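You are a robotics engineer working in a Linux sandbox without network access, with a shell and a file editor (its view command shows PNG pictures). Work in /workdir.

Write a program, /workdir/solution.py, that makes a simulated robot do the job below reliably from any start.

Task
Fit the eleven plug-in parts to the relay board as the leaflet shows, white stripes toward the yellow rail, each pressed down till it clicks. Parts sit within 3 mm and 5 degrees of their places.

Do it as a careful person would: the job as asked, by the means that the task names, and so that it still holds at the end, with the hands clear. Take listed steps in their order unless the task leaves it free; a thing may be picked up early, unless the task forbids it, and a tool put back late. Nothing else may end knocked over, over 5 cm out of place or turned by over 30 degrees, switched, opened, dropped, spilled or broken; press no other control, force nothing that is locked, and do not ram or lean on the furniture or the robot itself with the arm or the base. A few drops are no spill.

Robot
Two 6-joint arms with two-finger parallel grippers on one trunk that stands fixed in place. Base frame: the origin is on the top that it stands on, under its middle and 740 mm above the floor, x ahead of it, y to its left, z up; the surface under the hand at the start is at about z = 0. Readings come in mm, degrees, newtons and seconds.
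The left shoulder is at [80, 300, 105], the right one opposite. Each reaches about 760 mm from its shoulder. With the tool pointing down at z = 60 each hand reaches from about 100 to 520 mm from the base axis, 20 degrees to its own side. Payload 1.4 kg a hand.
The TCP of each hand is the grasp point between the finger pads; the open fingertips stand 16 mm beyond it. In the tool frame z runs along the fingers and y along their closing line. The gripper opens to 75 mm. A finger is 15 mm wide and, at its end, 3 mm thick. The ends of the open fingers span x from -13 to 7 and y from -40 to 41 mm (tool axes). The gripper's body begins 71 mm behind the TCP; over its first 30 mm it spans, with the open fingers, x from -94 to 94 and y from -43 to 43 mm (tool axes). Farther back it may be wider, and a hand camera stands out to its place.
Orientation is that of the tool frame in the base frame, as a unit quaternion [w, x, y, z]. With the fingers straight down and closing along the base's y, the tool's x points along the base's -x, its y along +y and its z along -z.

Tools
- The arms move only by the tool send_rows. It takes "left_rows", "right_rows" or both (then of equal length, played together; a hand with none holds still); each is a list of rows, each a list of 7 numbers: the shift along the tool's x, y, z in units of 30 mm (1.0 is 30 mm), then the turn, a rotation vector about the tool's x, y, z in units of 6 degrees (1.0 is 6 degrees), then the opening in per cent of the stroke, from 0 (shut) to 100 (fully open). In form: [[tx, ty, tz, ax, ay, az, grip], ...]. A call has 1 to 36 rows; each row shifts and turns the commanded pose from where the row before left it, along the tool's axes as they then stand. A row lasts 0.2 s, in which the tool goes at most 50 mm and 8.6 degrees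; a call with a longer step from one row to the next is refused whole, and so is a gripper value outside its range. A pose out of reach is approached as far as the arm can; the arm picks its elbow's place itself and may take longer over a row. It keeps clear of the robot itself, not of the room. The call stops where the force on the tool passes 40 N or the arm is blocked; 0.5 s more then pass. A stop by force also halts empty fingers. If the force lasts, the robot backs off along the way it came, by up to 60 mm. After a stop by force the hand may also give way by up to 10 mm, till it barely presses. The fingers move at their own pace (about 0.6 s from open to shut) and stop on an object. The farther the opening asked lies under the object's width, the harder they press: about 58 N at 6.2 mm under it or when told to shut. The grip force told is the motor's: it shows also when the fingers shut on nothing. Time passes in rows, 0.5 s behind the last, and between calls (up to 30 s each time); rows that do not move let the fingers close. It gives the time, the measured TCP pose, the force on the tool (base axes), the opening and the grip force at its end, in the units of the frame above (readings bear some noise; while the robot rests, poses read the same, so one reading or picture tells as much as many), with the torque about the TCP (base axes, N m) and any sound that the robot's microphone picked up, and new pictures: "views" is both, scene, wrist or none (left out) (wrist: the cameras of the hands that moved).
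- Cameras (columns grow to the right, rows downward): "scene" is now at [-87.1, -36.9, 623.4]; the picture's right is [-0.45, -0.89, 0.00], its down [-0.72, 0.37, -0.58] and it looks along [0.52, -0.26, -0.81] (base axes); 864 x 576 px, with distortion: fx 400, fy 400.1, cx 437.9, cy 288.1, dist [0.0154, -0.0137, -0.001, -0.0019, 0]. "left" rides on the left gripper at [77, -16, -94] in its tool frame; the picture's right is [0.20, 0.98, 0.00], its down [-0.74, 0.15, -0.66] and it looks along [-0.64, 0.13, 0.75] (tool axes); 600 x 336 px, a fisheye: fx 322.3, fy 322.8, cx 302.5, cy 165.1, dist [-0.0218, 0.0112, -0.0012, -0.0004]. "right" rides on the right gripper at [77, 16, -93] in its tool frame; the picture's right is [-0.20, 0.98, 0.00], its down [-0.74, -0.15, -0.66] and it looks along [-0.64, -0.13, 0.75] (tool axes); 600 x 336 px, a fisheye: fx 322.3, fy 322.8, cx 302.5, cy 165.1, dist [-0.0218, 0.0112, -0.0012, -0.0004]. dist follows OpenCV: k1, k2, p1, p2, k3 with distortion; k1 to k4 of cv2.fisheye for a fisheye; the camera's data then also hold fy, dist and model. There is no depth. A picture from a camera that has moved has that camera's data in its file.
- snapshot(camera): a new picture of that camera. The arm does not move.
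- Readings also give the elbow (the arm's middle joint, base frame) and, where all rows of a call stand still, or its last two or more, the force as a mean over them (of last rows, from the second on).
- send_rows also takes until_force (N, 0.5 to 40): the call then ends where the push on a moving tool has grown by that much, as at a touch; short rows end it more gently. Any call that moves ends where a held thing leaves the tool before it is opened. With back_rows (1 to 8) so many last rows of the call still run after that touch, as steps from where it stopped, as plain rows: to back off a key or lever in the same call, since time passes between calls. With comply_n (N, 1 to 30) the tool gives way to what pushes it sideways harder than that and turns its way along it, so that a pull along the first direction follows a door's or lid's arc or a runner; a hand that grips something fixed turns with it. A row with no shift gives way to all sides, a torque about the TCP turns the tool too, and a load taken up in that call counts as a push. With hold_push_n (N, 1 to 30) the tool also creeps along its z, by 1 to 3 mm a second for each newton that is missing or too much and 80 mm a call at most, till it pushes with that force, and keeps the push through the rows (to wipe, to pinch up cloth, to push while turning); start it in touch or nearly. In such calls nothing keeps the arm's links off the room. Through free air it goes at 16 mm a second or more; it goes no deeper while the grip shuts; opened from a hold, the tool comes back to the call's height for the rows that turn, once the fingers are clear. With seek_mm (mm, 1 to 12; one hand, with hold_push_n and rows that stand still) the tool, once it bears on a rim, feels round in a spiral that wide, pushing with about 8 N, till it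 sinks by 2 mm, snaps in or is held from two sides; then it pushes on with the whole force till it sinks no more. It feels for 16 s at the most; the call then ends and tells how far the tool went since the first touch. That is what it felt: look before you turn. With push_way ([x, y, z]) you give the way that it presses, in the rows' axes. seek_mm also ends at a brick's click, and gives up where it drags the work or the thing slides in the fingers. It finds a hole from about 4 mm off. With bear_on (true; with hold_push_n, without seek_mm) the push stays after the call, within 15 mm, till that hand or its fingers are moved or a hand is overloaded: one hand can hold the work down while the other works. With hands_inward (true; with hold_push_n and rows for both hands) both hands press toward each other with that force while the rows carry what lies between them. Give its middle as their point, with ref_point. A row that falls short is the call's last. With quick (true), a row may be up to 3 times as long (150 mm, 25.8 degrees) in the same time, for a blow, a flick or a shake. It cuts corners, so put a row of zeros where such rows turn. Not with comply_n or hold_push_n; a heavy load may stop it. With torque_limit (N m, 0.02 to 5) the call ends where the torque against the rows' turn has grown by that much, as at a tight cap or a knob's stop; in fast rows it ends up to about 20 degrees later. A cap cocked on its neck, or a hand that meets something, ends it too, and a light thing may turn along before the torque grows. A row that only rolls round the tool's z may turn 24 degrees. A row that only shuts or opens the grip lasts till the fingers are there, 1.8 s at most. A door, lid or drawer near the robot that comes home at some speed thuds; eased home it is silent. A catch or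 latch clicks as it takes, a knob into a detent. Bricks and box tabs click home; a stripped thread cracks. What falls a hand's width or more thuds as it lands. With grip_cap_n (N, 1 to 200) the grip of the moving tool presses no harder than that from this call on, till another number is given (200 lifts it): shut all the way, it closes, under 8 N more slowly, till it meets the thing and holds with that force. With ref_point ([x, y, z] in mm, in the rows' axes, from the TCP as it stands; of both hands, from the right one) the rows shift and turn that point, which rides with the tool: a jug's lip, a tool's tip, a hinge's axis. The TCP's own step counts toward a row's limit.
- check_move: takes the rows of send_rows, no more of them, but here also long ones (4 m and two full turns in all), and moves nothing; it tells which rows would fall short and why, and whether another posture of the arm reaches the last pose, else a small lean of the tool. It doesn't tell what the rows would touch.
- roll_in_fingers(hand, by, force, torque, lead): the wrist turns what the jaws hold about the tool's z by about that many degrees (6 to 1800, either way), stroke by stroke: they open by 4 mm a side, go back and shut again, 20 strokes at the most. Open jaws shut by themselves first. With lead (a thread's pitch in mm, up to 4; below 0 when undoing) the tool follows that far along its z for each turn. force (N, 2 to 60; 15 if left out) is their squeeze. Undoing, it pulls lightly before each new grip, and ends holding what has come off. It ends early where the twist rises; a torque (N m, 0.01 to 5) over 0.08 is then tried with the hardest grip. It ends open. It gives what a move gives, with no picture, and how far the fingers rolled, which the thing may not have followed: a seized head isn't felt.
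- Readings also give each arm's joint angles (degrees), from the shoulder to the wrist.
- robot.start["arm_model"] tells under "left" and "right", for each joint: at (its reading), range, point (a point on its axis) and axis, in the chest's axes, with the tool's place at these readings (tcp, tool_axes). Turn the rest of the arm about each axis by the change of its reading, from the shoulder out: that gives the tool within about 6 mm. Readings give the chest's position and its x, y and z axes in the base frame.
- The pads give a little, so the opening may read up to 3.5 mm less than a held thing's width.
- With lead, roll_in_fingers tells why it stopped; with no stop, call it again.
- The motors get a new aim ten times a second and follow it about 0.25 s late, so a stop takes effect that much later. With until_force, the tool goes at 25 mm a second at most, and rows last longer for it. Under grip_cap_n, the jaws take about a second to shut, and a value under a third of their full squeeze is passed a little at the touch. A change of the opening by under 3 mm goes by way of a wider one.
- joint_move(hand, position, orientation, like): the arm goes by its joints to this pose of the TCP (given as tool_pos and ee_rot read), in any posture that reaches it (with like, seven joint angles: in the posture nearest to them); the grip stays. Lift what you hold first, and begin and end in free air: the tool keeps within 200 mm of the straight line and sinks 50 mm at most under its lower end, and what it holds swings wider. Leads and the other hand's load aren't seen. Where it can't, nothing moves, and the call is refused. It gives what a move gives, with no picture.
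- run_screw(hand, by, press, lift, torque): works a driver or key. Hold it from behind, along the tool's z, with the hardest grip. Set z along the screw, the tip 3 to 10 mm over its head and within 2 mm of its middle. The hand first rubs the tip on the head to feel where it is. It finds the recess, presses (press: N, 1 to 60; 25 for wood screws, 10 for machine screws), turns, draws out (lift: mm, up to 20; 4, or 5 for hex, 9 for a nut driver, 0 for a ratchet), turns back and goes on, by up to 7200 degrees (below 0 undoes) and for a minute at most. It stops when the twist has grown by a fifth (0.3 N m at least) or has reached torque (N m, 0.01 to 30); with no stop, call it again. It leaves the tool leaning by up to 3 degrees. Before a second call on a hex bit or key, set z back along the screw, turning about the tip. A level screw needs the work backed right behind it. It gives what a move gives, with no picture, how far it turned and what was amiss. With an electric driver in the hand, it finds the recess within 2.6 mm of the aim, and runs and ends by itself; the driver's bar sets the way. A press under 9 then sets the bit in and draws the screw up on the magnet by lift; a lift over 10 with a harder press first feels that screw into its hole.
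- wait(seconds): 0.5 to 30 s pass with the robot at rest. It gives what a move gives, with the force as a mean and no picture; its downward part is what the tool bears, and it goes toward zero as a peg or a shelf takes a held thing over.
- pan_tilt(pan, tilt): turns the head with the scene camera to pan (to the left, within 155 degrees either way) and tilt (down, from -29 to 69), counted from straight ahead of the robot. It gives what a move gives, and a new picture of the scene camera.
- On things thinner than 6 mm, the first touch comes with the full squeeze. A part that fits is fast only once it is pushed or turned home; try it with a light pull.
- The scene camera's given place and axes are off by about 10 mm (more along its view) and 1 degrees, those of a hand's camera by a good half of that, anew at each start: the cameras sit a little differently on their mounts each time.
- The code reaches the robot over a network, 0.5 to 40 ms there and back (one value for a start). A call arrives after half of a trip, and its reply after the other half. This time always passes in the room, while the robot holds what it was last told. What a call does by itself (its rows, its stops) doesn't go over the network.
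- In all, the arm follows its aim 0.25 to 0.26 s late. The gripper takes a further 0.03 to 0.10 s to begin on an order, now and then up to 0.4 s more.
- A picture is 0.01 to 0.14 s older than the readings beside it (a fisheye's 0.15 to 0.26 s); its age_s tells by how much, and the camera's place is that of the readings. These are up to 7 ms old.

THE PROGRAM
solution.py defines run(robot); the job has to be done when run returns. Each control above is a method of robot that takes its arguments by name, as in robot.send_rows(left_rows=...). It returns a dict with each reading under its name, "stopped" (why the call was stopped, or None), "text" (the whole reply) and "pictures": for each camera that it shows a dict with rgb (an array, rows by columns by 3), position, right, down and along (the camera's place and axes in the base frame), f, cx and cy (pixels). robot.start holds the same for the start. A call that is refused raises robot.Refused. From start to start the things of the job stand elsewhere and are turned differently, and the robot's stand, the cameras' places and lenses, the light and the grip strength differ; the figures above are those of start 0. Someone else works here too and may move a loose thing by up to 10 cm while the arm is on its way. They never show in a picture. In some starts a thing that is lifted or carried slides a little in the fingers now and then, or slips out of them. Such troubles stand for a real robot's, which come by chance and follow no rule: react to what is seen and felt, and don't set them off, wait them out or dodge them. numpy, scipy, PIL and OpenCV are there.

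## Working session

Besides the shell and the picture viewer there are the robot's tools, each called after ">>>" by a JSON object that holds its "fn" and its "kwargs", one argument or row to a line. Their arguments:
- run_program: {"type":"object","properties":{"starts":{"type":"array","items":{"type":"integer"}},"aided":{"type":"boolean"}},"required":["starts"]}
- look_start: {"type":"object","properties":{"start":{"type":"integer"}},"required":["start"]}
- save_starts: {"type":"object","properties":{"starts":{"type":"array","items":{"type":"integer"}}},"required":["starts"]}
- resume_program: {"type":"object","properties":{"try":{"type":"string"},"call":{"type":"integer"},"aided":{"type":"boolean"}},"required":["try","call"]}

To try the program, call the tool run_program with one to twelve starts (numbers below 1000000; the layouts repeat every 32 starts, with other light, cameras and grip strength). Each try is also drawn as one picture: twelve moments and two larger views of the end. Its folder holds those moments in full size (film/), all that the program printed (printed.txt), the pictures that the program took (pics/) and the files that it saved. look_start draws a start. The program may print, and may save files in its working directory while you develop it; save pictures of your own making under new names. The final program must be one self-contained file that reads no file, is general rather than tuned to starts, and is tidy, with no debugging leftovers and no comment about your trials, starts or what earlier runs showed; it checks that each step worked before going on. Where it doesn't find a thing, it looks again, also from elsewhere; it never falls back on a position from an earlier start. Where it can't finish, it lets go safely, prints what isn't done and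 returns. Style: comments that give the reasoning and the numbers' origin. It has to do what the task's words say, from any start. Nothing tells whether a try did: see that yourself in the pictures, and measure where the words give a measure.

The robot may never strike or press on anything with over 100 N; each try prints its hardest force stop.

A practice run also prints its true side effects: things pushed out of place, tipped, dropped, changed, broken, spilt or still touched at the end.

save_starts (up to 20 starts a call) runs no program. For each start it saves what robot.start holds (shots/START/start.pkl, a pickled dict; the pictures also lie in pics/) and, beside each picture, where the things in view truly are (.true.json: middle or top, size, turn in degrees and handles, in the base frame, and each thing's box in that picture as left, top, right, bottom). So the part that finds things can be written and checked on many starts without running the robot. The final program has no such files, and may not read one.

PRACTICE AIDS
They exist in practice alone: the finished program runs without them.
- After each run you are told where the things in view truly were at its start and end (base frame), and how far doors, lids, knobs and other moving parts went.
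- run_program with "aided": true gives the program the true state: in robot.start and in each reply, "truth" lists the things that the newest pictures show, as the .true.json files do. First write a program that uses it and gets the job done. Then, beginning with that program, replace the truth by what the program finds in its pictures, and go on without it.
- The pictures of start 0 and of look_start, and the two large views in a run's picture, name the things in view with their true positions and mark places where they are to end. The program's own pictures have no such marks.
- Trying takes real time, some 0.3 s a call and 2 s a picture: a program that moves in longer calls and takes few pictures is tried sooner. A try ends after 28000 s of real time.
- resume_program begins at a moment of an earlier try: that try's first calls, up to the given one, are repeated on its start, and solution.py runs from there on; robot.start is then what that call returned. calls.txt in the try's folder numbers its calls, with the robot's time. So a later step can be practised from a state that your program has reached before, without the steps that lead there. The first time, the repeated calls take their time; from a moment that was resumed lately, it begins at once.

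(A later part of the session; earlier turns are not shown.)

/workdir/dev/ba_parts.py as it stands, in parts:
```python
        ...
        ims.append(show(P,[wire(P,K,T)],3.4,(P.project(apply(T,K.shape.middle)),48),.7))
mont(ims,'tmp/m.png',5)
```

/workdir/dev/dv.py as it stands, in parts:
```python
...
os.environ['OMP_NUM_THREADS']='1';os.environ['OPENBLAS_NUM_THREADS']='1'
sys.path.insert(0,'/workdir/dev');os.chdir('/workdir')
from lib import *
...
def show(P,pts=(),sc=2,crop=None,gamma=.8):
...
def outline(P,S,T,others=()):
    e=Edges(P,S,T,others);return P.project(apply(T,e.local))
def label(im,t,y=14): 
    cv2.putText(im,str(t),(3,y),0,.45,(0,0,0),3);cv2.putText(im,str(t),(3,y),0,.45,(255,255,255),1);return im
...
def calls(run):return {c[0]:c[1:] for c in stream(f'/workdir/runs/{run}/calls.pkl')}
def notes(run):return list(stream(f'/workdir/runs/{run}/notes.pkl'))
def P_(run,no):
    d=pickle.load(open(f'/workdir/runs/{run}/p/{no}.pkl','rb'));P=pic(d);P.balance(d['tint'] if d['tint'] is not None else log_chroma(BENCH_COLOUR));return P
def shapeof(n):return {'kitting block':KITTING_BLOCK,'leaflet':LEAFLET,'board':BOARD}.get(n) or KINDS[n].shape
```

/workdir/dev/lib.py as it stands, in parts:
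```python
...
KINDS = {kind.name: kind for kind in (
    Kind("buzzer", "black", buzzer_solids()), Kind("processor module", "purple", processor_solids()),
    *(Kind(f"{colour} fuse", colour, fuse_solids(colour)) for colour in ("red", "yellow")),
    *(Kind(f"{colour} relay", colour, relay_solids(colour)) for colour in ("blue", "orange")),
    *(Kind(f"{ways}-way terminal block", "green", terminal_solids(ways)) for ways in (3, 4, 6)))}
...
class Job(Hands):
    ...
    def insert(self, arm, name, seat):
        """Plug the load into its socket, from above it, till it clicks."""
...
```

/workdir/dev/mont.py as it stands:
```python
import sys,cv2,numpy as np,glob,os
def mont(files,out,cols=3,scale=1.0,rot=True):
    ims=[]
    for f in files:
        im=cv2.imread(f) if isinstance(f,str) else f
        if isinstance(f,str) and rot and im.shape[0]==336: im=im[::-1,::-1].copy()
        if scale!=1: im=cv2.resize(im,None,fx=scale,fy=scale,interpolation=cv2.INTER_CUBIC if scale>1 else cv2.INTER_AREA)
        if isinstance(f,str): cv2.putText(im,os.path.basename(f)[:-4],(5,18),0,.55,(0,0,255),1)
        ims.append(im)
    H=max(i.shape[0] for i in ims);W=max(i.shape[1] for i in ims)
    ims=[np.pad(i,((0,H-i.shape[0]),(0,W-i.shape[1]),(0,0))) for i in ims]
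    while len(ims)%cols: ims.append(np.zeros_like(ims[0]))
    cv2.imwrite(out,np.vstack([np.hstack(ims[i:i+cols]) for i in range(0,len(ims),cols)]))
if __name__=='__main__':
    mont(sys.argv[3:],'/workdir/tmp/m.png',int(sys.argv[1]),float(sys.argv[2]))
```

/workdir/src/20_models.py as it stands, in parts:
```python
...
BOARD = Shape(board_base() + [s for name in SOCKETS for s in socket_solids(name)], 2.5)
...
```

>>> {"fn": "run_program", "kwargs": {
  "starts": [21,29,18,30],
  "aided": true
}}

```text
start 21: the program ran to its end; ended at 81 s after 27 calls; force stops 0; side effects: none; picture: runs/014_start21/film.png
truly, at the start (base frame, mm): blue relay middle [96.0, 69.0, 19.0], turned 105.0 degrees; orange relay middle [297.0, 203.0, 19.0], turned 127.0 degrees; orange relay middle [420.0, -14.0, 19.0], turned -173.0 degrees; blue relay middle [399.0, -325.0, 19.0], turned -124.0 degrees; red fuse middle [312.0, -88.0, 7.0], turned 101.0 degrees; yellow fuse middle [815.0, -344.0, 5.0], turned -99.0 degrees; processor module middle [644.0, -249.0, 13.0], turned -153.0 degrees; plug-in buzzer middle [431.0, 91.0, 16.0], turned -169.0 degrees; three-way terminal block middle [448.0, -435.0, 13.0], turned -16.0 degrees; six-way terminal block middle [575.0, -295.0, 8.0], turned 101.0 degrees; four-way terminal block middle [252.0, -322.0, 13.0], turned -114.0 degrees; kitting block middle [633.0, -385.0, 6.0], turned -45.0 degrees; kitting block middle [251.0, -4.0, 6.0], turned -45.0 degrees; leaflet middle [695.0, -79.0, 133.0], turned -41.0 degrees
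truly, at the end (base frame, mm): orange relay middle [297.0, 203.0, 19.0], turned 127.0 degrees; orange relay middle [420.0, -14.0, 19.0], turned -173.0 degrees; blue relay middle [399.0, -325.0, 19.0], turned -124.0 degrees; red fuse middle [312.0, -88.0, 7.0], turned 101.0 degrees; yellow fuse middle [815.0, -344.0, 5.0], turned -99.0 degrees; processor module middle [644.0, -249.0, 13.0], turned -153.0 degrees; plug-in buzzer middle [431.0, 91.0, 16.0], turned -169.0 degrees; three-way terminal block middle [448.0, -435.0, 13.0], turned -16.0 degrees; six-way terminal block middle [575.0, -295.0, 8.0], turned 101.0 degrees; four-way terminal block middle [252.0, -322.0, 13.0], turned -114.0 degrees; kitting block middle [633.0, -385.0, 6.0], turned -45.0 degrees; leaflet middle [695.0, -79.0, 133.0], turned -41.0 degrees; kitting block middle [251.0, -4.0, 6.0], turned -45.0 degrees

start 29: the program ran to its end; ended at 91 s after 31 calls; force stops 0; side effects: none; picture: runs/014_start29/film.png
truly, at the start (base frame, mm): blue relay middle [311.0, 138.0, 19.0], turned -52.0 degrees; orange relay middle [125.0, 104.0, 19.0], turned -169.0 degrees; orange relay middle [125.0, -145.0, 19.0], turned 134.0 degrees; blue relay middle [798.0, -397.0, 19.0], turned 25.0 degrees; red fuse middle [210.0, 146.0, 5.0], turned -39.0 degrees; yellow fuse middle [411.0, -328.0, 5.0], turned -139.0 degrees; processor module middle [437.0, -396.0, 13.0], turned -119.0 degrees; plug-in buzzer middle [366.0, 80.0, 16.0], turned 27.0 degrees; three-way terminal block middle [483.0, -370.0, 13.0], turned 165.0 degrees; six-way terminal block middle [337.0, -298.0, 13.0], turned -171.0 degrees; four-way terminal block middle [234.0, 177.0, 13.0], turned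 -76.0 degrees; kitting block middle [633.0, -385.0, 6.0], turned -45.0 degrees; kitting block middle [251.0, -4.0, 6.0], turned -45.0 degrees; leaflet middle [646.0, -33.0, 133.0], turned -34.0 degrees
truly, at the end (base frame, mm): blue relay middle [311.0, 138.0, 19.0], turned -52.0 degrees; orange relay middle [125.0, -145.0, 19.0], turned 134.0 degrees; blue relay middle [798.0, -397.0, 19.0], turned 25.0 degrees; yellow fuse middle [411.0, -328.0, 5.0], turned -139.0 degrees; plug-in buzzer middle [366.0, 80.0, 16.0], turned 27.0 degrees; six-way terminal block middle [337.0, -298.0, 13.0], turned -171.0 degrees; four-way terminal block middle [234.0, 177.0, 13.0], turned -76.0 degrees; kitting block middle [633.0, -385.0, 6.0], turned -45.0 degrees; kitting block middle [251.0, -4.0, 6.0], turned -45.0 degrees; leaflet middle [646.0, -33.0, 133.0], turned -34.0 degrees

start 18: the program ran to its end; ended at 100 s after 33 calls; force stops 0; side effects: none; picture: runs/014_start18/film.png
truly, at the start (base frame, mm): blue relay middle [319.0, -268.0, 19.0], turned -178.0 degrees; orange relay middle [356.0, 6.0, 19.0], turned 81.0 degrees; orange relay middle [299.0, -132.0, 23.0], turned -15.0 degrees; blue relay middle [452.0, -433.0, 19.0], turned 151.0 degrees; red fuse middle [205.0, 137.0, 5.0], turned -151.0 degrees; yellow fuse middle [641.0, -206.0, 5.0], turned 170.0 degrees; processor module middle [805.0, -292.0, 13.0], turned 87.0 degrees; plug-in buzzer middle [138.0, 44.0, 16.0], turned -160.0 degrees; three-way terminal block middle [579.0, -496.0, 13.0], turned -151.0 degrees; six-way terminal block middle [783.0, -418.0, 13.0], turned -6.0 degrees; four-way terminal block middle [189.0, -122.0, 8.0], turned 152.0 degrees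; kitting block middle [633.0, -385.0, 6.0], turned -45.0 degrees; kitting block middle [223.0, -12.0, 6.0], turned -43.0 degrees; leaflet middle [666.0, 15.0, 133.0], turned -39.0 degrees
truly, at the end (base frame, mm): blue relay middle [319.0, -268.0, 19.0], turned -178.0 degrees; orange relay middle [356.0, 6.0, 19.0], turned 81.0 degrees; orange relay middle [299.0, -132.0, 23.0], turned -15.0 degrees; blue relay middle [452.0, -433.0, 19.0], turned 151.0 degrees; yellow fuse middle [641.0, -206.0, 5.0], turned 170.0 degrees; processor module middle [805.0, -292.0, 13.0], turned 87.0 degrees; six-way terminal block middle [783.0, -418.0, 13.0], turned -6.0 degrees; four-way terminal block middle [189.0, -122.0, 8.0], turned 152.0 degrees; kitting block middle [633.0, -385.0, 6.0], turned -45.0 degrees; leaflet middle [666.0, 15.0, 133.0], turned -39.0 degrees; kitting block middle [223.0, -12.0, 6.0], turned -43.0 degrees

start 30: the program ran to its end; ended at 76 s after 29 calls; force stops 0; side effects: none; picture: runs/014_start30/film.png
truly, at the start (base frame, mm): blue relay middle [372.0, -1.0, 11.0], turned -134.0 degrees; orange relay middle [264.0, -270.0, 19.0], turned -97.0 degrees; orange relay middle [143.0, -89.0, 19.0], turned 116.0 degrees; blue relay middle [391.0, -333.0, 19.0], turned 146.0 degrees; red fuse middle [338.0, 106.0, 5.0], turned -116.0 degrees; yellow fuse middle [786.0, -386.0, 5.0], turned 120.0 degrees; processor module middle [465.0, -351.0, 13.0], turned 159.0 degrees; plug-in buzzer middle [138.0, 77.0, 16.0], turned 136.0 degrees; three-way terminal block middle [409.0, -483.0, 13.0], turned 88.0 degrees; six-way terminal block middle [600.0, -237.0, 17.0], turned -14.0 degrees; four-way terminal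 block middle [344.0, 177.0, 13.0], turned 134.0 degrees; kitting block middle [633.0, -385.0, 6.0], turned -45.0 degrees; leaflet middle [574.0, 5.0, 133.0], turned -43.0 degrees; kitting block middle [251.0, -4.0, 6.0], turned -45.0 degrees
truly, at the end (base frame, mm): blue relay middle [372.0, -1.0, 11.0], turned -134.0 degrees; orange relay middle [264.0, -270.0, 19.0], turned -97.0 degrees; orange relay middle [143.0, -89.0, 19.0], turned 116.0 degrees; blue relay middle [391.0, -333.0, 19.0], turned 146.0 degrees; red fuse middle [338.0, 106.0, 5.0], turned -116.0 degrees; yellow fuse middle [786.0, -386.0, 5.0], turned 120.0 degrees; processor module middle [465.0, -351.0, 13.0], turned 159.0 degrees; three-way terminal block middle [409.0, -483.0, 13.0], turned 88.0 degrees; six-way terminal block middle [600.0, -237.0, 17.0], turned -14.0 degrees; four-way terminal block middle [344.0, 177.0, 13.0], turned 134.0 degrees; kitting block middle [633.0, -385.0, 6.0], turned -45.0 degrees; kitting block middle [251.0, -4.0, 6.0], turned -45.0 degrees; leaflet middle [574.0, 5.0, 133.0], turned -43.0 degrees
```

```bash
cd /workdir; for d in runs/014*; do echo $d; grep -v '^board' $d/log.txt | cut -c1-220 | tail -n +2; done
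```

```text
runs/014_start18
look round 16 [('black', 147, 44), ('red', 207, 139), ('orange', 370, 7), ('orange', 314, -132), ('blue', 330, -276), ('green', 195, -122), ('blue', 464, -441), ('purple', 805, -296), ('yellow', 641, -203), ('green', 779
inspect 20 purple [ 805.3 -296.6   12. ] -> processor module [ 811.5 -296.2   12.9] yaw 87 tilt 1 | true processor [805.0, -292.0, 13.0] 87.0 0
Traceback (most recent call last):
  File "solution.py", line 2762, in run
    try:c.advance(name,part)
        ~~~~~~~~~^^^^^^^^^^^
  File "solution.py", line 2509, in advance
    return self.shift_roughly(part, plan.rooms)
           ~~~~~~~~~~~~~~~~~~^^^^^^^^^^^^^^^^^^
  File "solution.py", line 2526, in shift_roughly
    tools = np.array(drag_touches(room, part, shift)).reshape(-1, 4, 4)
                     ~~~~~~~~~~~~^^^^^^^^^^^^^^^^^^^
  File "solution.py", line 2120, in drag_touches
    inset = cv2.distanceTransform(on_top.reshape(25, 25).astype(np.uint8), cv2.DIST_L2, 3).ravel() * 2
                                  ~~~~~~~~~~~~~~^^^^^^^^
ValueError: cannot reshape array of size 676 into shape (25,25)

runs/014_start21
look round 16 [('orange', 299, 213), ('blue', 94, 76), ('black', 430, 100), ('orange', 425, -5), ('red', 311, -79), ('green', 571, -283), ('purple', 631, -238), ('blue', 395, -312), ('yellow', 798, -326), ('blue', 422, -
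inspect 17 yellow [ 798.2 -326.2   12. ] -> None
runs/014_start29
look round 16 [('orange', 136, 109), ('red', 211, 148), ('green', 235, 182), ('black', 370, 86), ('blue', 309, 137), ('blue', 333, 153), ('blue', 815, -389), ('orange', 135, -151), ('yellow', 413, -320), ('purple', 439, 
inspect 20 blue [ 815.4 -389.3   12. ] -> blue relay [ 817.1 -384.6   19. ] yaw 26 tilt 2 | true blue rela [798.0, -397.0, 19.0] 25.0 0
Traceback (most recent call last):
  File "solution.py", line 2762, in run
    try:c.advance(name,part)
        ~~~~~~~~~^^^^^^^^^^^
  File "solution.py", line 2509, in advance
    return self.shift_roughly(part, plan.rooms)
           ~~~~~~~~~~~~~~~~~~^^^^^^^^^^^^^^^^^^
  File "solution.py", line 2526, in shift_roughly
    tools = np.array(drag_touches(room, part, shift)).reshape(-1, 4, 4)
                     ~~~~~~~~~~~~^^^^^^^^^^^^^^^^^^^
  File "solution.py", line 2120, in drag_touches
    inset = cv2.distanceTransform(on_top.reshape(25, 25).astype(np.uint8), cv2.DIST_L2, 3).ravel() * 2
                                  ~~~~~~~~~~~~~~^^^^^^^^
ValueError: cannot reshape array of size 676 into shape (25,25)

runs/014_start30
look round 16 [('black', 136, 69), ('blue', 369, -1), ('red', 328, 105), ('green', 342, 176), ('orange', 141, -93), ('blue', 389, -340), ('yellow', 767, -385), ('purple', 443, -350), ('orange', 252, -273), ('green', 398,
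inspect 18 yellow [ 767.4 -385.1   12. ] -> yellow fuse [ 777.7 -395.7    4.2] yaw -60 tilt 87 | true yellow fu [786.0, -386.0, 5.0] 120.0 88
Traceback (most recent call last):
  File "solution.py", line 2762, in run
    try:c.advance(name,part)
        ~~~~~~~~~^^^^^^^^^^^
  File "solution.py", line 2509, in advance
    return self.shift_roughly(part, plan.rooms)
           ~~~~~~~~~~~~~~~~~~^^^^^^^^^^^^^^^^^^
  File "solution.py", line 2526, in shift_roughly
    tools = np.array(drag_touches(room, part, shift)).reshape(-1, 4, 4)
                     ~~~~~~~~~~~~^^^^^^^^^^^^^^^^^^^
  File "solution.py", line 2120, in drag_touches
    inset = cv2.distanceTransform(on_top.reshape(25, 25).astype(np.uint8), cv2.DIST_L2, 3).ravel() * 2
                                  ~~~~~~~~~~~~~~^^^^^^^^
ValueError: cannot reshape array of size 676 into shape (25,25)
```

```bash
cd /workdir; export OMP_NUM_THREADS=1 OPENBLAS_NUM_THREADS=1
cat > dev/see.py <<'E'
# see.py run:no[,no..] ... -> tmp/m.png : pictures with the known things' outlines (as of the time of the picture) and noted fits
import sys;sys.path.insert(0,'/workdir/dev')
from dv import *
ims=[];sc=float(os.environ.get('SC',0.85))
for a in sys.argv[1:]:
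    run,nos=a.split(':');run=run.replace('_','_start')
    N=notes(run) if os.path.exists(f'runs/{run}/notes.pkl') else []
    for no in nos.split(','):
      for no in (range(int(no.split('-')[0]),int(no.split('-')[-1])+1)):
        P=P_(run,no);things=[(shapeof(n),T) for n,T in P.things]+[(BOARD,P.board)]*(P.board is not None)
        pts=np.vstack([outline(P,S,T)[::2] for S,T in things]+[np.zeros((0,2))]);extra=[np.zeros((0,2))]
        for n,p,tool,what,kn,T in N:
            if n==no:P.pose=p;extra.append(outline(P,BOARD if what=='board' else KINDS[kn].shape,T))
        s=sc*(1 if P.fisheye else 600/864)
        im=show(P,[pts,np.vstack(extra)] if not os.environ.get('RAW') else [],s)[:int(336*sc*1.0) if P.fisheye else None]
        im=cv2.resize(im,(int(600*sc),int(336*sc)));ims.append(label(im,f'{run} {no} {P.camera} {P.by[-2 if P.by[-1] in ("snap","overlook") else -1]} c{P.call}'))
n=int(os.environ.get('N',3))
while len(ims)%n:ims.append(ims[0]*0)
cv2.imwrite('tmp/m.png',np.vstack([np.hstack(ims[i:i+n]) for i in range(0,len(ims),n)]))
E
python3 dev/see.py 014_21:17 014_29:17-20 014_30:17; grep -h ^board runs/014_start29/log.txt | tr '\n' ';'
```

```text
board 7 right 0.62 479 strain 0.1;board 8 right 0.67 528 strain 0.6;board 9 right 0.68 568 strain 1.7;board 10 right 0.70 603 strain 2.1;board 11 right 0.64 566 strain 1.5;board 12 right 0.74 621 strain 3.5;board 13 right 0.65 555 strain 3.1;
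```

```bash
cd /workdir; ls; wc -l src/* dev/*.py; ls runs | tail -20
```

```text
dev
pics
runs
shots
solution.py
src
start0
tmp
   203 src/10_geometry.py
    71 src/20_models.py
   122 src/22_parts.py
   220 src/30_picture.py
   214 src/40_arm.py
   124 src/44_survey.py
   173 src/46_room.py
   123 src/50_find.py
   173 src/52_locate.py
    59 src/54_spot.py
   275 src/60_cell.py
   169 src/64_inventory.py
   118 src/70_grasp.py
    97 src/72_rough.py
    65 src/74_plan.py
   189 src/78_hands.py
   255 src/82_job.py
    59 dev/ba2.py
    66 dev/ba_board.py
    48 dev/ba_fing.py
    44 dev/ba_parts.py
   140 dev/base0.py
     5 dev/build.py
    18 dev/ds.py
    68 dev/dv.py
   114 dev/eng0.py
    24 dev/exp1.py
    23 dev/exp2.py
    26 dev/exp3.py
    24 dev/exp4.py
    30 dev/exp5.py
    19 dev/exp6.py
    52 dev/exp7.py
    24 dev/exp8.py
    16 dev/exp9.py
    22 dev/fake.py
    38 dev/kfit.py
    20 dev/lag.py
  2650 dev/lib.py
    15 dev/mont.py
    37 dev/plans.py
    96 dev/rec.py
    27 dev/replay8.py
    19 dev/see.py
    22 dev/sfit.py
    30 dev/sights.py
     5 dev/smoke.py
  6431 total
007_start7
008_start1
008_start18
008_start2
008_start21
008_start31
008_start6
009_start0
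009_start7
009_start9
010_start7
010_start9
011_start0
011_start17
012_start0
013_start0
014_start18
014_start21
014_start29
014_start30
```

View /workdir/tmp/m.png

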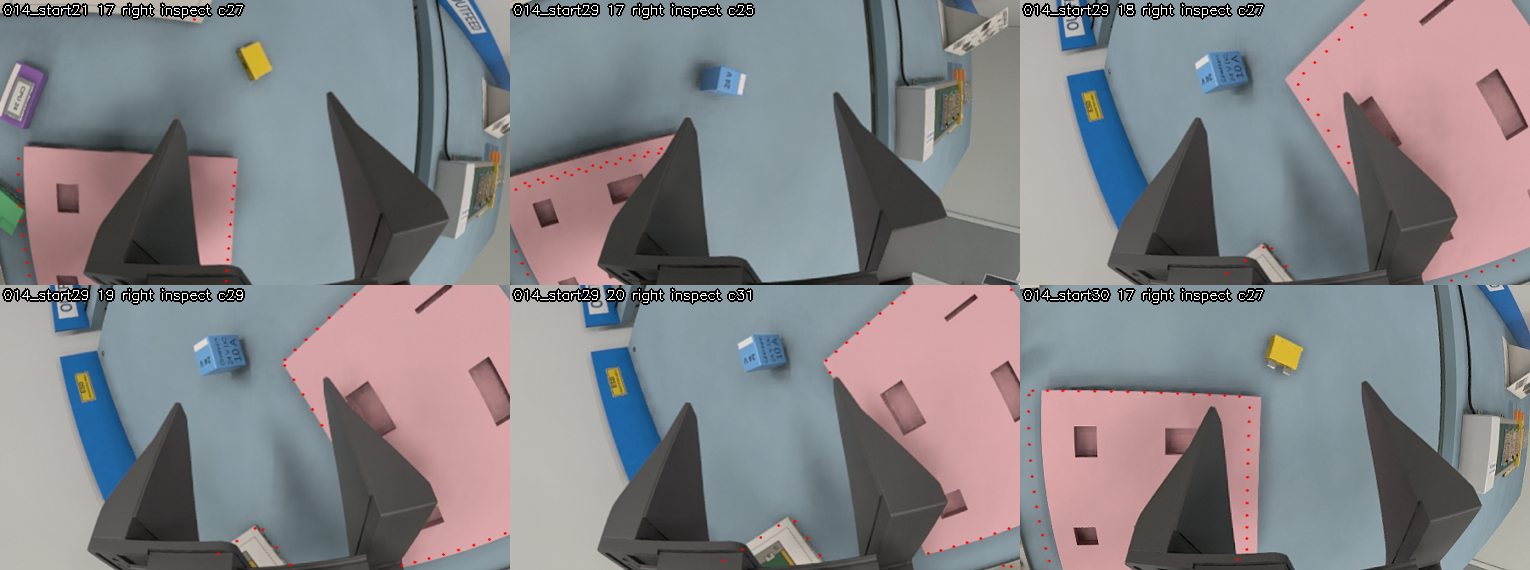

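```bash
cd /workdir; cat src/10_geometry.py src/20_models.py src/22_parts.py
```

```text
import collections
import copy
import functools
import heapq
import itertools

import cv2
import numpy as np
from scipy.spatial import ConvexHull, KDTree
from scipy.spatial.transform import Rotation

UP = np.array([0.0, 0.0, 1.0])


# ------------------------------------------------------------------------------ poses
# Lengths are in mm. A pose is a 4 x 4 matrix; angles are in degrees unless said otherwise.

def turn(rotvec):
    """Rotation matrix of a rotation vector in radians."""
    return cv2.Rodrigues(np.asarray(rotvec, float))[0]


def rotvec_of(rotation):
    return Rotation.from_matrix(rotation).as_rotvec()


def angle_of(rotation):
    return np.degrees(np.arccos(np.clip((np.trace(rotation[:3, :3]) - 1) / 2, -1, 1)))


def about_x(angle):
    return turn([np.radians(angle), 0, 0])


def about_y(angle):
    return turn([0, np.radians(angle), 0])


def about_z(angle):
    return turn([0, 0, np.radians(angle)])


def pose(rotation=np.eye(3), position=(0, 0, 0)):
    result = np.eye(4)
    result[:3, :3] = rotation
    result[:3, 3] = position
    return result


def inverse(frame):
    return pose(frame[:3, :3].T, -frame[:3, :3].T @ frame[:3, 3])


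def apply(frame, points):
    return np.asarray(points, float) @ frame[:3, :3].T + frame[:3, 3]


def shifted(frame, shift):
    return pose(frame[:3, :3], frame[:3, 3] + shift)


def twisted(frame, twist, pivot):
    """The frame shifted by twist[:3] and turned about the pivot by twist[3:] (radians)."""
    rotation = turn(twist[3:])
    return pose(rotation, pivot - rotation @ pivot + twist[:3]) @ frame


def twist_between(start, end, pivot):
    """The twist for which twisted(start, twist, pivot) is end."""
    motion = end @ inverse(start)
    return np.r_[apply(motion, pivot) - pivot, rotvec_of(motion[:3, :3])]


def unit(vectors):
    vectors = np.asarray(vectors, float)
    return vectors / (np.linalg.norm(vectors, axis=-1, keepdims=True) + 1e-12)


def heading_of(vector):
    return np.degrees(np.arctan2(vector[1], vector[0]))


def wrapped(angle):
    return (angle + 180) % 360 - 180


def stiffness(shift, angle):
    """Information matrix of a twist, from its standard deviations in mm and degrees."""
    return np.diag(np.r_[np.ones(3) * shift, np.radians(np.ones(3) * angle)] ** -2.0)


# ----------------------------------------------------------------------------- shapes
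# Colours of surfaces that face up, in pictures balanced so that the bench has BENCH_COLOUR.

BENCH_COLOUR = np.array([116.0, 134.0, 142.0])
MATERIALS = dict(
    bench=BENCH_COLOUR, pcb=(32, 100, 55), rail=(210, 170, 45), steel=(155, 152, 140),
    black=(40, 38, 38), beige=(195, 170, 140), header=(48, 118, 60), hole=(15, 15, 15),
    white=(220, 214, 200), orange=(220, 122, 45), blue=(80, 148, 208), red=(200, 42, 36),
    yellow=(220, 180, 32), purple=(110, 52, 135), green=(60, 148, 82), finger=(54, 53, 52),
    pink=(210, 148, 148), metal=(150, 148, 140), paper=(215, 210, 198), pins=(120, 125, 110))
MATERIAL = {name: index for index, name in enumerate(MATERIALS)}
COLOURS = np.array(list(MATERIALS.values()), float)


def box(material, xs, ys, zs):
    return material, np.array(list(itertools.product(xs, ys, zs)), float)


def span(middle, half):
    return middle - half, middle + half


def cylinder(material, x, y, radius, zs, sides=12):
    angles = (np.arange(sides) + 0.5) * 2 * np.pi / sides
    return material, np.array([[x + radius * np.cos(a), y + radius * np.sin(a), z]
                               for a in angles for z in zs])


class Shape:
    """A union of convex solids, each given as (material, corner points)."""

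    def __init__(self, solids, spacing=2.0):
        self.solids = solids
        self.corners = np.vstack([points for _, points in solids])
        planes, lines, count = [], [], 0
        for _, points in solids:
            facets = ConvexHull(points).equations
            repeated = np.tril(np.abs(facets[:, None] - facets).max(2) < 1e-4, -1).any(1)
            planes.append(facets[~repeated])
            touches = (np.abs(points @ planes[-1][:, :3].T + planes[-1][:, 3]) < 1e-4) * 1
            lines.append(count + np.argwhere(np.tril(touches @ touches.T >= 2, -1)))
            count += len(points)
        sizes = [len(faces) for faces in planes]
        self.planes = np.vstack(planes)
        self.first = np.cumsum([0] + sizes[:-1])
        self.faces = self.first[:, None] + np.minimum(np.arange(max(sizes)),
                                                      np.array(sizes)[:, None] - 1)
        self.material = np.repeat([MATERIAL[name] for name, _ in solids], sizes)
        self.middles = np.array([(p.max(0) + p.min(0)) / 2 for _, p in solids])
        self.radii = np.array([np.linalg.norm(p - middle, axis=1).max() + 0.1
                               for (_, p), middle in zip(solids, self.middles)])
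        self.low, self.high = self.corners.min(0), self.corners.max(0)
        self.middle = (self.low + self.high) / 2
        self.hull = self.corners[ConvexHull(self.corners).vertices]
        self._sample_edges(np.vstack(lines), spacing)

    def _sample_edges(self, lines, spacing):
        """Points along the edges; long edges get them up to three times as far apart."""
        lengths = np.linalg.norm(self.corners[lines[:, 1]] - self.corners[lines[:, 0]], axis=1)
        counts = (lengths / np.clip(lengths / 25, spacing, 3 * spacing)).astype(int)
        counts = np.where(lengths < 1.2, 0, np.maximum(counts, 1))
        ends = np.repeat(lines, counts, axis=0)
        share = np.concatenate([(np.arange(n) + 0.5) / max(n, 1) for n in counts])[:, None]
        points = self.corners[ends[:, 0]] * (1 - share) + self.corners[ends[:, 1]] * share
        outside = self.distance(points) > -1e-3
        self.edge_ends, self.edge_share = ends[outside], share[outside]
        self.edge_points = points[outside]
        self.edge_ways = unit(self.corners[ends[:, 1]] - self.corners[ends[:, 0]])[outside]

    def distance(self, points):
        """Distance of points from the shape (a lower bound); negative inside."""
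        heights = self.planes[:, :3] @ points.T + self.planes[:, 3:]
        return heights[self.faces].max(1).min(0)

    def cast(self, origin, rays):
        """Depth and face of the first hit of each ray; inf and -1 where it misses."""
        depth, face = np.full(len(rays), np.inf), np.full(len(rays), -1)
        toward = self.middles - origin
        ray, solid = np.nonzero(np.maximum(rays @ toward.T, 0) ** 2
                                > (toward ** 2).sum(1) - self.radii ** 2)
        if len(ray):
            heights = self.planes[:, :3] @ origin + self.planes[:, 3]
            planes = self.faces[solid]
            slope = np.einsum("ijk,ik->ij", self.planes[planes, :3], rays[ray]) + 1e-12
            reach = -heights[planes] / slope
            entries = np.where(slope < 0, reach, -np.inf)
            entry = entries.max(1)
            hits = np.flatnonzero((entry > 0) & (entry < np.where(slope > 0, reach, np.inf).min(1)))
            hits = hits[np.argsort(-entry[hits])]
            depth[ray[hits]] = entry[hits]
            face[ray[hits]] = planes[hits, entries[hits].argmax(1)]
        return depth, face


def cast(bodies, origin, rays):
    """Depth, body index, material and normal of what the rays meet among (shape, pose) pairs."""
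    depth, body = np.full(len(rays), 1e5), np.full(len(rays), -1)
    material, normal = np.full(len(rays), MATERIAL["bench"]), np.tile(UP, (len(rays), 1))
    for index, (shape, frame) in enumerate(bodies):
        rotation = frame[:3, :3]
        reach, face = shape.cast((origin - frame[:3, 3]) @ rotation, rays @ rotation)
        nearer = np.flatnonzero(reach < depth)
        depth[nearer], body[nearer] = reach[nearer], index
        material[nearer] = shape.material[face[nearer]]
        normal[nearer] = shape.planes[face[nearer], :3] @ rotation.T
    return depth, body, material, normal


def shaded(material, normal):
    """Expected colour: the light comes from above, upright faces get about 0.62 of it."""
    return COLOURS[material] * (0.62 + 0.38 * np.clip(normal[:, 2:], -0.3, 1))


# ------------------------------------------------------------------------ the hardware
# The measures below were taken from close pictures of the board, the parts and the fingers.
# Board frame: origin on the bench under the board's middle, x to the right when the yellow
# rail is in front, y away from the rail.

PCB_TOP = 24.0
# name: x, y, half width, half depth, rim above the PCB, material
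SOCKETS = {
    "K1": (-84, 46, 12.7, 15.75, 15.4, "black"), "K2": (-34, 46, 12.7, 15.75, 15.4, "black"),
    "K3": (16, 46, 12.7, 15.75, 15.4, "black"), "K4": (66, 46, 12.7, 15.75, 15.4, "black"),
    "F1": (-84, -6, 16.7, 6.75, 15.4, "black"), "F2": (-28, -6, 16.7, 6.75, 15.4, "black"),
    "U1": (36, -6, 22.45, 14.95, 16.0, "beige"), "BZ1": (98, -12, 13.0, 16.45, 15.8, "beige"),
    "X1": (-84, -56, 10.0, 6.85, 9.0, "header"), "X2": (-24, -56, 17.5, 6.85, 9.0, "header"),
    "X3": (40, -56, 12.5, 6.85, 9.0, "header")}
SOCKET_FLOOR = PCB_TOP + 8.3
# The slots in the sockets' floors, by the socket's first letter: x, y, half length.
SLOTS = {"K": [(0, 9, 2.6), (-5.5, 1, 2.6), (5.5, 1, 2.6), (-5.5, -9, 2.6), (5.5, -9, 2.6)],
         "F": [(-8, 0, 4.7), (8, 0, 4.7)], "U": [(0, 7.9, 8.1), (0, -7.9, 15.7)],
         "B": [(0, 7, 2.1), (-5, -6, 2.1), (5, -6, 2.1)], "X": []}


def board_base():
    """The fixture's plate, the PCB and the two rails."""
    return [box("steel", (-147, 147), (-90, 90), (0, 4)),
            box("pcb", (-124.6, 124.6), (-78, 78), (PCB_TOP - 1.6, PCB_TOP)),
            box("rail", (-125, 125), (-88, -78), (4, PCB_TOP + 0.4)),
            box("steel", (-125, 125), (78, 88), (4, PCB_TOP + 0.1))]


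def socket_solids(name):
    """Four walls that slope inward at the top, a floor, and its slots."""
    x, y, wide, deep, rim, material = SOCKETS[name]
    profile = [(0, PCB_TOP), (0, PCB_TOP + rim), (2, PCB_TOP + rim - 3), (2, PCB_TOP)]
    solids = []
    for side in (-1, 1):
        for signs in ([(-1, side), (1, side)], [(side, -1), (side, 1)]):
            solids.append((material, np.array([[x + a * (wide - inset), y + b * (deep - inset), z]
                                               for a, b in signs for inset, z in profile])))
    if SLOTS[name[0]]:
        solids.append(box(material, span(x, wide - 2), span(y, deep - 2), (PCB_TOP, SOCKET_FLOOR)))
    return solids + [box("hole", span(x + a, half), span(y + b, 0.9),
                         (SOCKET_FLOOR - 1, SOCKET_FLOOR + 0.05)) for a, b, half in SLOTS[name[0]]]


BOARD = Shape(board_base() + [s for name in SOCKETS for s in socket_solids(name)], 2.5)
# Boxes that hold all of the board: plate, PCB with rails, the two clamps, and the sockets.
BOARD_LIMITS = ([((-147, -90, -10), (147, 90, 4)), ((-125, -88, 0), (125, 88, PCB_TOP + 0.4)),
                 ((-143, -62, 0), (-118, -36, PCB_TOP + 8)), ((118, -62, 0), (143, -36, PCB_TOP + 8))]
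                + [((x - wide, y - deep, 0), (x + wide, y + deep, PCB_TOP + rim))
                   for x, y, wide, deep, rim, _ in SOCKETS.values()])
KITTING_BLOCK = Shape([box("pink", (-85, 85), (-70, 70), (0, 12))])
# The leaflet is a card that leans back by 25 degrees from the front edge of its flat foot.
CARD = pose(about_x(-25), (0, -96.5, 0))
LEAFLET = Shape([("paper", apply(CARD, box("paper", (-210, 210), (0, 1), (0, 292))[1]))], 4)

# Tool frame: z along the fingers, y along their closing line, the camera on the +x side.
# Sections of a finger from its tip backward: z, back x, front x, inner y, outer y.
FINGER_SECTIONS = [(13.9, -6.6, 5.4, 0, 2.9), (-13.2, -29.6, 5.7, 0.8, 7.5),
                   (-50.8, -63.6, 5.8, 3.2, 23.2), (-64.3, -63.6, 4.9, 3.2, 24.1)]
FINGERTIP = 16.0


@functools.lru_cache(None)
def finger_shape(opening):
    solids = []
    for side in (-1, 1):
        rings = [[[x, side * (y + opening / 2), z] for x in (back, front) for y in (inner, outer)]
                 for z, back, front, inner, outer in FINGER_SECTIONS]
        solids += [("finger", np.vstack(pair)) for pair in zip(rings, rings[1:])]
    return Shape(solids)

# Part frame: origin under the middle of the pins' ends, z up, the white stripe toward -y.
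# The first solid of each part is its body, whose underside comes to rest in the socket.

def stripe(half, ys, z):
    return box("white", span(0, half), ys, (z - 0.5, z + 0.1))


def relay_solids(colour):
    return ([box(colour, span(0, 10.3), span(0, 13.5), (6.5, 38)), stripe(9.1, (-12.2, -7), 38)]
            + [box("metal", span(x, 2), span(y, 0.4), (0, 9)) for x, y, _ in SLOTS["K"]])


def fuse_solids(colour):
    return ([box(colour, span(0, 14.4), span(0, 3.85), (6.5, 24.8)),
             box(colour, span(0, 15), span(0, 4.7), (24.8, 28))]
            + [box("metal", span(x, 4.1), span(0, 0.4), (0, 9)) for x, _, _ in SLOTS["F"]])


def processor_solids():
    return ([box("purple", span(0, 20), span(0, 12.2), (6.75, 23.4)), stripe(18.1, (-12, -7.4), 23.4),
             box("metal", span(0, 12), (-5.4, 9.5), (22.4, 26))]
            + [box("pins", span(x, half - 0.6), span(y, 0.4), (0, 7)) for x, y, half in SLOTS["U"]])


def buzzer_solids():
    return ([box("black", span(0, 10.3), span(0, 14), (7, 18.35)), stripe(9.15, (-12.9, -8.1), 18.35),
             cylinder("black", 0, 3.2, 9.86, (17.35, 31), 20)]
            + [box("metal", span(x, 1.3), span(y, 0.4), (0, 7)) for x, y, _ in SLOTS["B"]])


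def terminal_solids(ways):
    half = 2.5 * ways
    solids = [box("green", span(0, half), span(0, 7.1), (9.9, 26)), stripe(half - 0.6, (-6.8, -2.55), 26),
              box("green", span(0, half), (-3.4, 5), (0, 9.9)), box("green", span(0, 1.1), (5, 6.75), (0, 9.9))]
    for x in 5 * np.arange(ways) - 2.5 * (ways - 1):
        solids += [box("hole", span(x, 1.5), (-7.2, -6), (12.5, 18.5)),
                   cylinder("pins", x, 2.8, 1.9, (25, 26.1), 6)]
    return solids


def spread_directions(count):
    heights = 1 - (2 * np.arange(count) + 1) / count
    angles = np.arange(count) * np.pi * (3 - 5 ** 0.5)
    rings = np.sqrt(1 - heights ** 2)
    return np.c_[rings * np.cos(angles), rings * np.sin(angles), heights]


def axes_along(direction):
    """Some right-handed axes whose z is the given unit vector."""
    x = unit(np.cross([0.12, 0.99, 0.07], direction))
    return np.array([x, np.cross(direction, x), direction]).T


SIGHT_LINES = spread_directions(300)


# The ways in which a box can lie flat: on its foot, on its four sides, on its top.
LYING = np.array([np.eye(3), about_x(90), about_x(-90), about_y(90), about_y(-90), about_x(180)])


def turn_between(start, end):
    return Rotation.align_vectors([end], [start])[0].as_matrix()


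class Kind:
    """A kind of part. A fuse has no stripe and fits either way round."""

    def __init__(self, name, colour, solids):
        self.name, self.colour, self.shape = name, colour, Shape(solids, 1.5)
        self.striped = any(material == "white" for material, _ in solids)

    def lying(self):
        """LYING for this part, each on the largest face of its hull that is nearly level then."""
        hull = ConvexHull(self.shape.hull)
        a, b, c = hull.points[hull.simplices.T]
        normals, areas = hull.equations[:, :3], np.linalg.norm(np.cross(b - a, c - a), axis=1)
        areas = (normals @ normals.T > 0.9999) @ areas
        return np.array([turn_between(way @ normals[np.argmax(areas * (normals @ way[2] < -0.99))], -UP) @ way
                         for way in LYING])

    def aspects(self):
        """Along each of SIGHT_LINES: 400 evenly spread points that show, taken from the part's
        middle, their materials, and the area that they cover together (mm2)."""
        shape, distance = self.shape, 170
        spread = (np.arange(1, 801)[:, None] * [0.7548777, 0.5698403]) % 1
        points, materials, areas = [], [], []
        for line in SIGHT_LINES:
            axes, eye = axes_along(line), shape.middle - distance * line
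            local = (shape.corners - eye) @ axes
            flat = local[:, :2] / local[:, 2:]
            rays = unit(np.c_[flat.min(0) + spread * np.ptp(flat, axis=0), np.ones(800)]) @ axes.T
            depth, face = shape.cast(eye, rays)
            hits = np.resize(np.flatnonzero(face >= 0), 400)
            points.append(eye + rays[hits] * depth[hits, None] - shape.middle)
            materials.append(shape.material[face[hits]])
            areas.append((face >= 0).mean() * np.ptp(flat, axis=0).prod() * distance ** 2)
        return np.array(points, np.float32), np.array(materials), np.array(areas)


KINDS = {kind.name: kind for kind in (
    Kind("buzzer", "black", buzzer_solids()), Kind("processor module", "purple", processor_solids()),
    *(Kind(f"{colour} fuse", colour, fuse_solids(colour)) for colour in ("red", "yellow")),
    *(Kind(f"{colour} relay", colour, relay_solids(colour)) for colour in ("blue", "orange")),
    *(Kind(f"{ways}-way terminal block", "green", terminal_solids(ways)) for ways in (3, 4, 6)))}
# The leaflet's steps 2 to 5, in its order (step 1 shows the bare board).
STEPS = [{"BZ1": "buzzer", "U1": "processor module"},
         {"F1": "red fuse", "F2": "yellow fuse"},
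         {"K1": "blue relay", "K2": "orange relay", "K3": "orange relay", "K4": "blue relay"},
         {"X1": "3-way terminal block", "X2": "6-way terminal block", "X3": "4-way terminal block"}]


def seat_of(name, kind):
    """A part's pose on the board when it is home in the named socket, and the height of the
    socket's rim in the part's frame."""
    x, y, _, _, rim, _ = SOCKETS[name]
    underside = kind.shape.solids[0][1][:, 2].min()
    # A terminal block sits on the rim, and its plug is 0.8 mm off its middle.
    place = (x, y - 0.8, PCB_TOP + rim - underside) if name[0] == "X" else (x, y, SOCKET_FLOOR - underside)
    return pose(position=place), PCB_TOP + rim - place[2]
```

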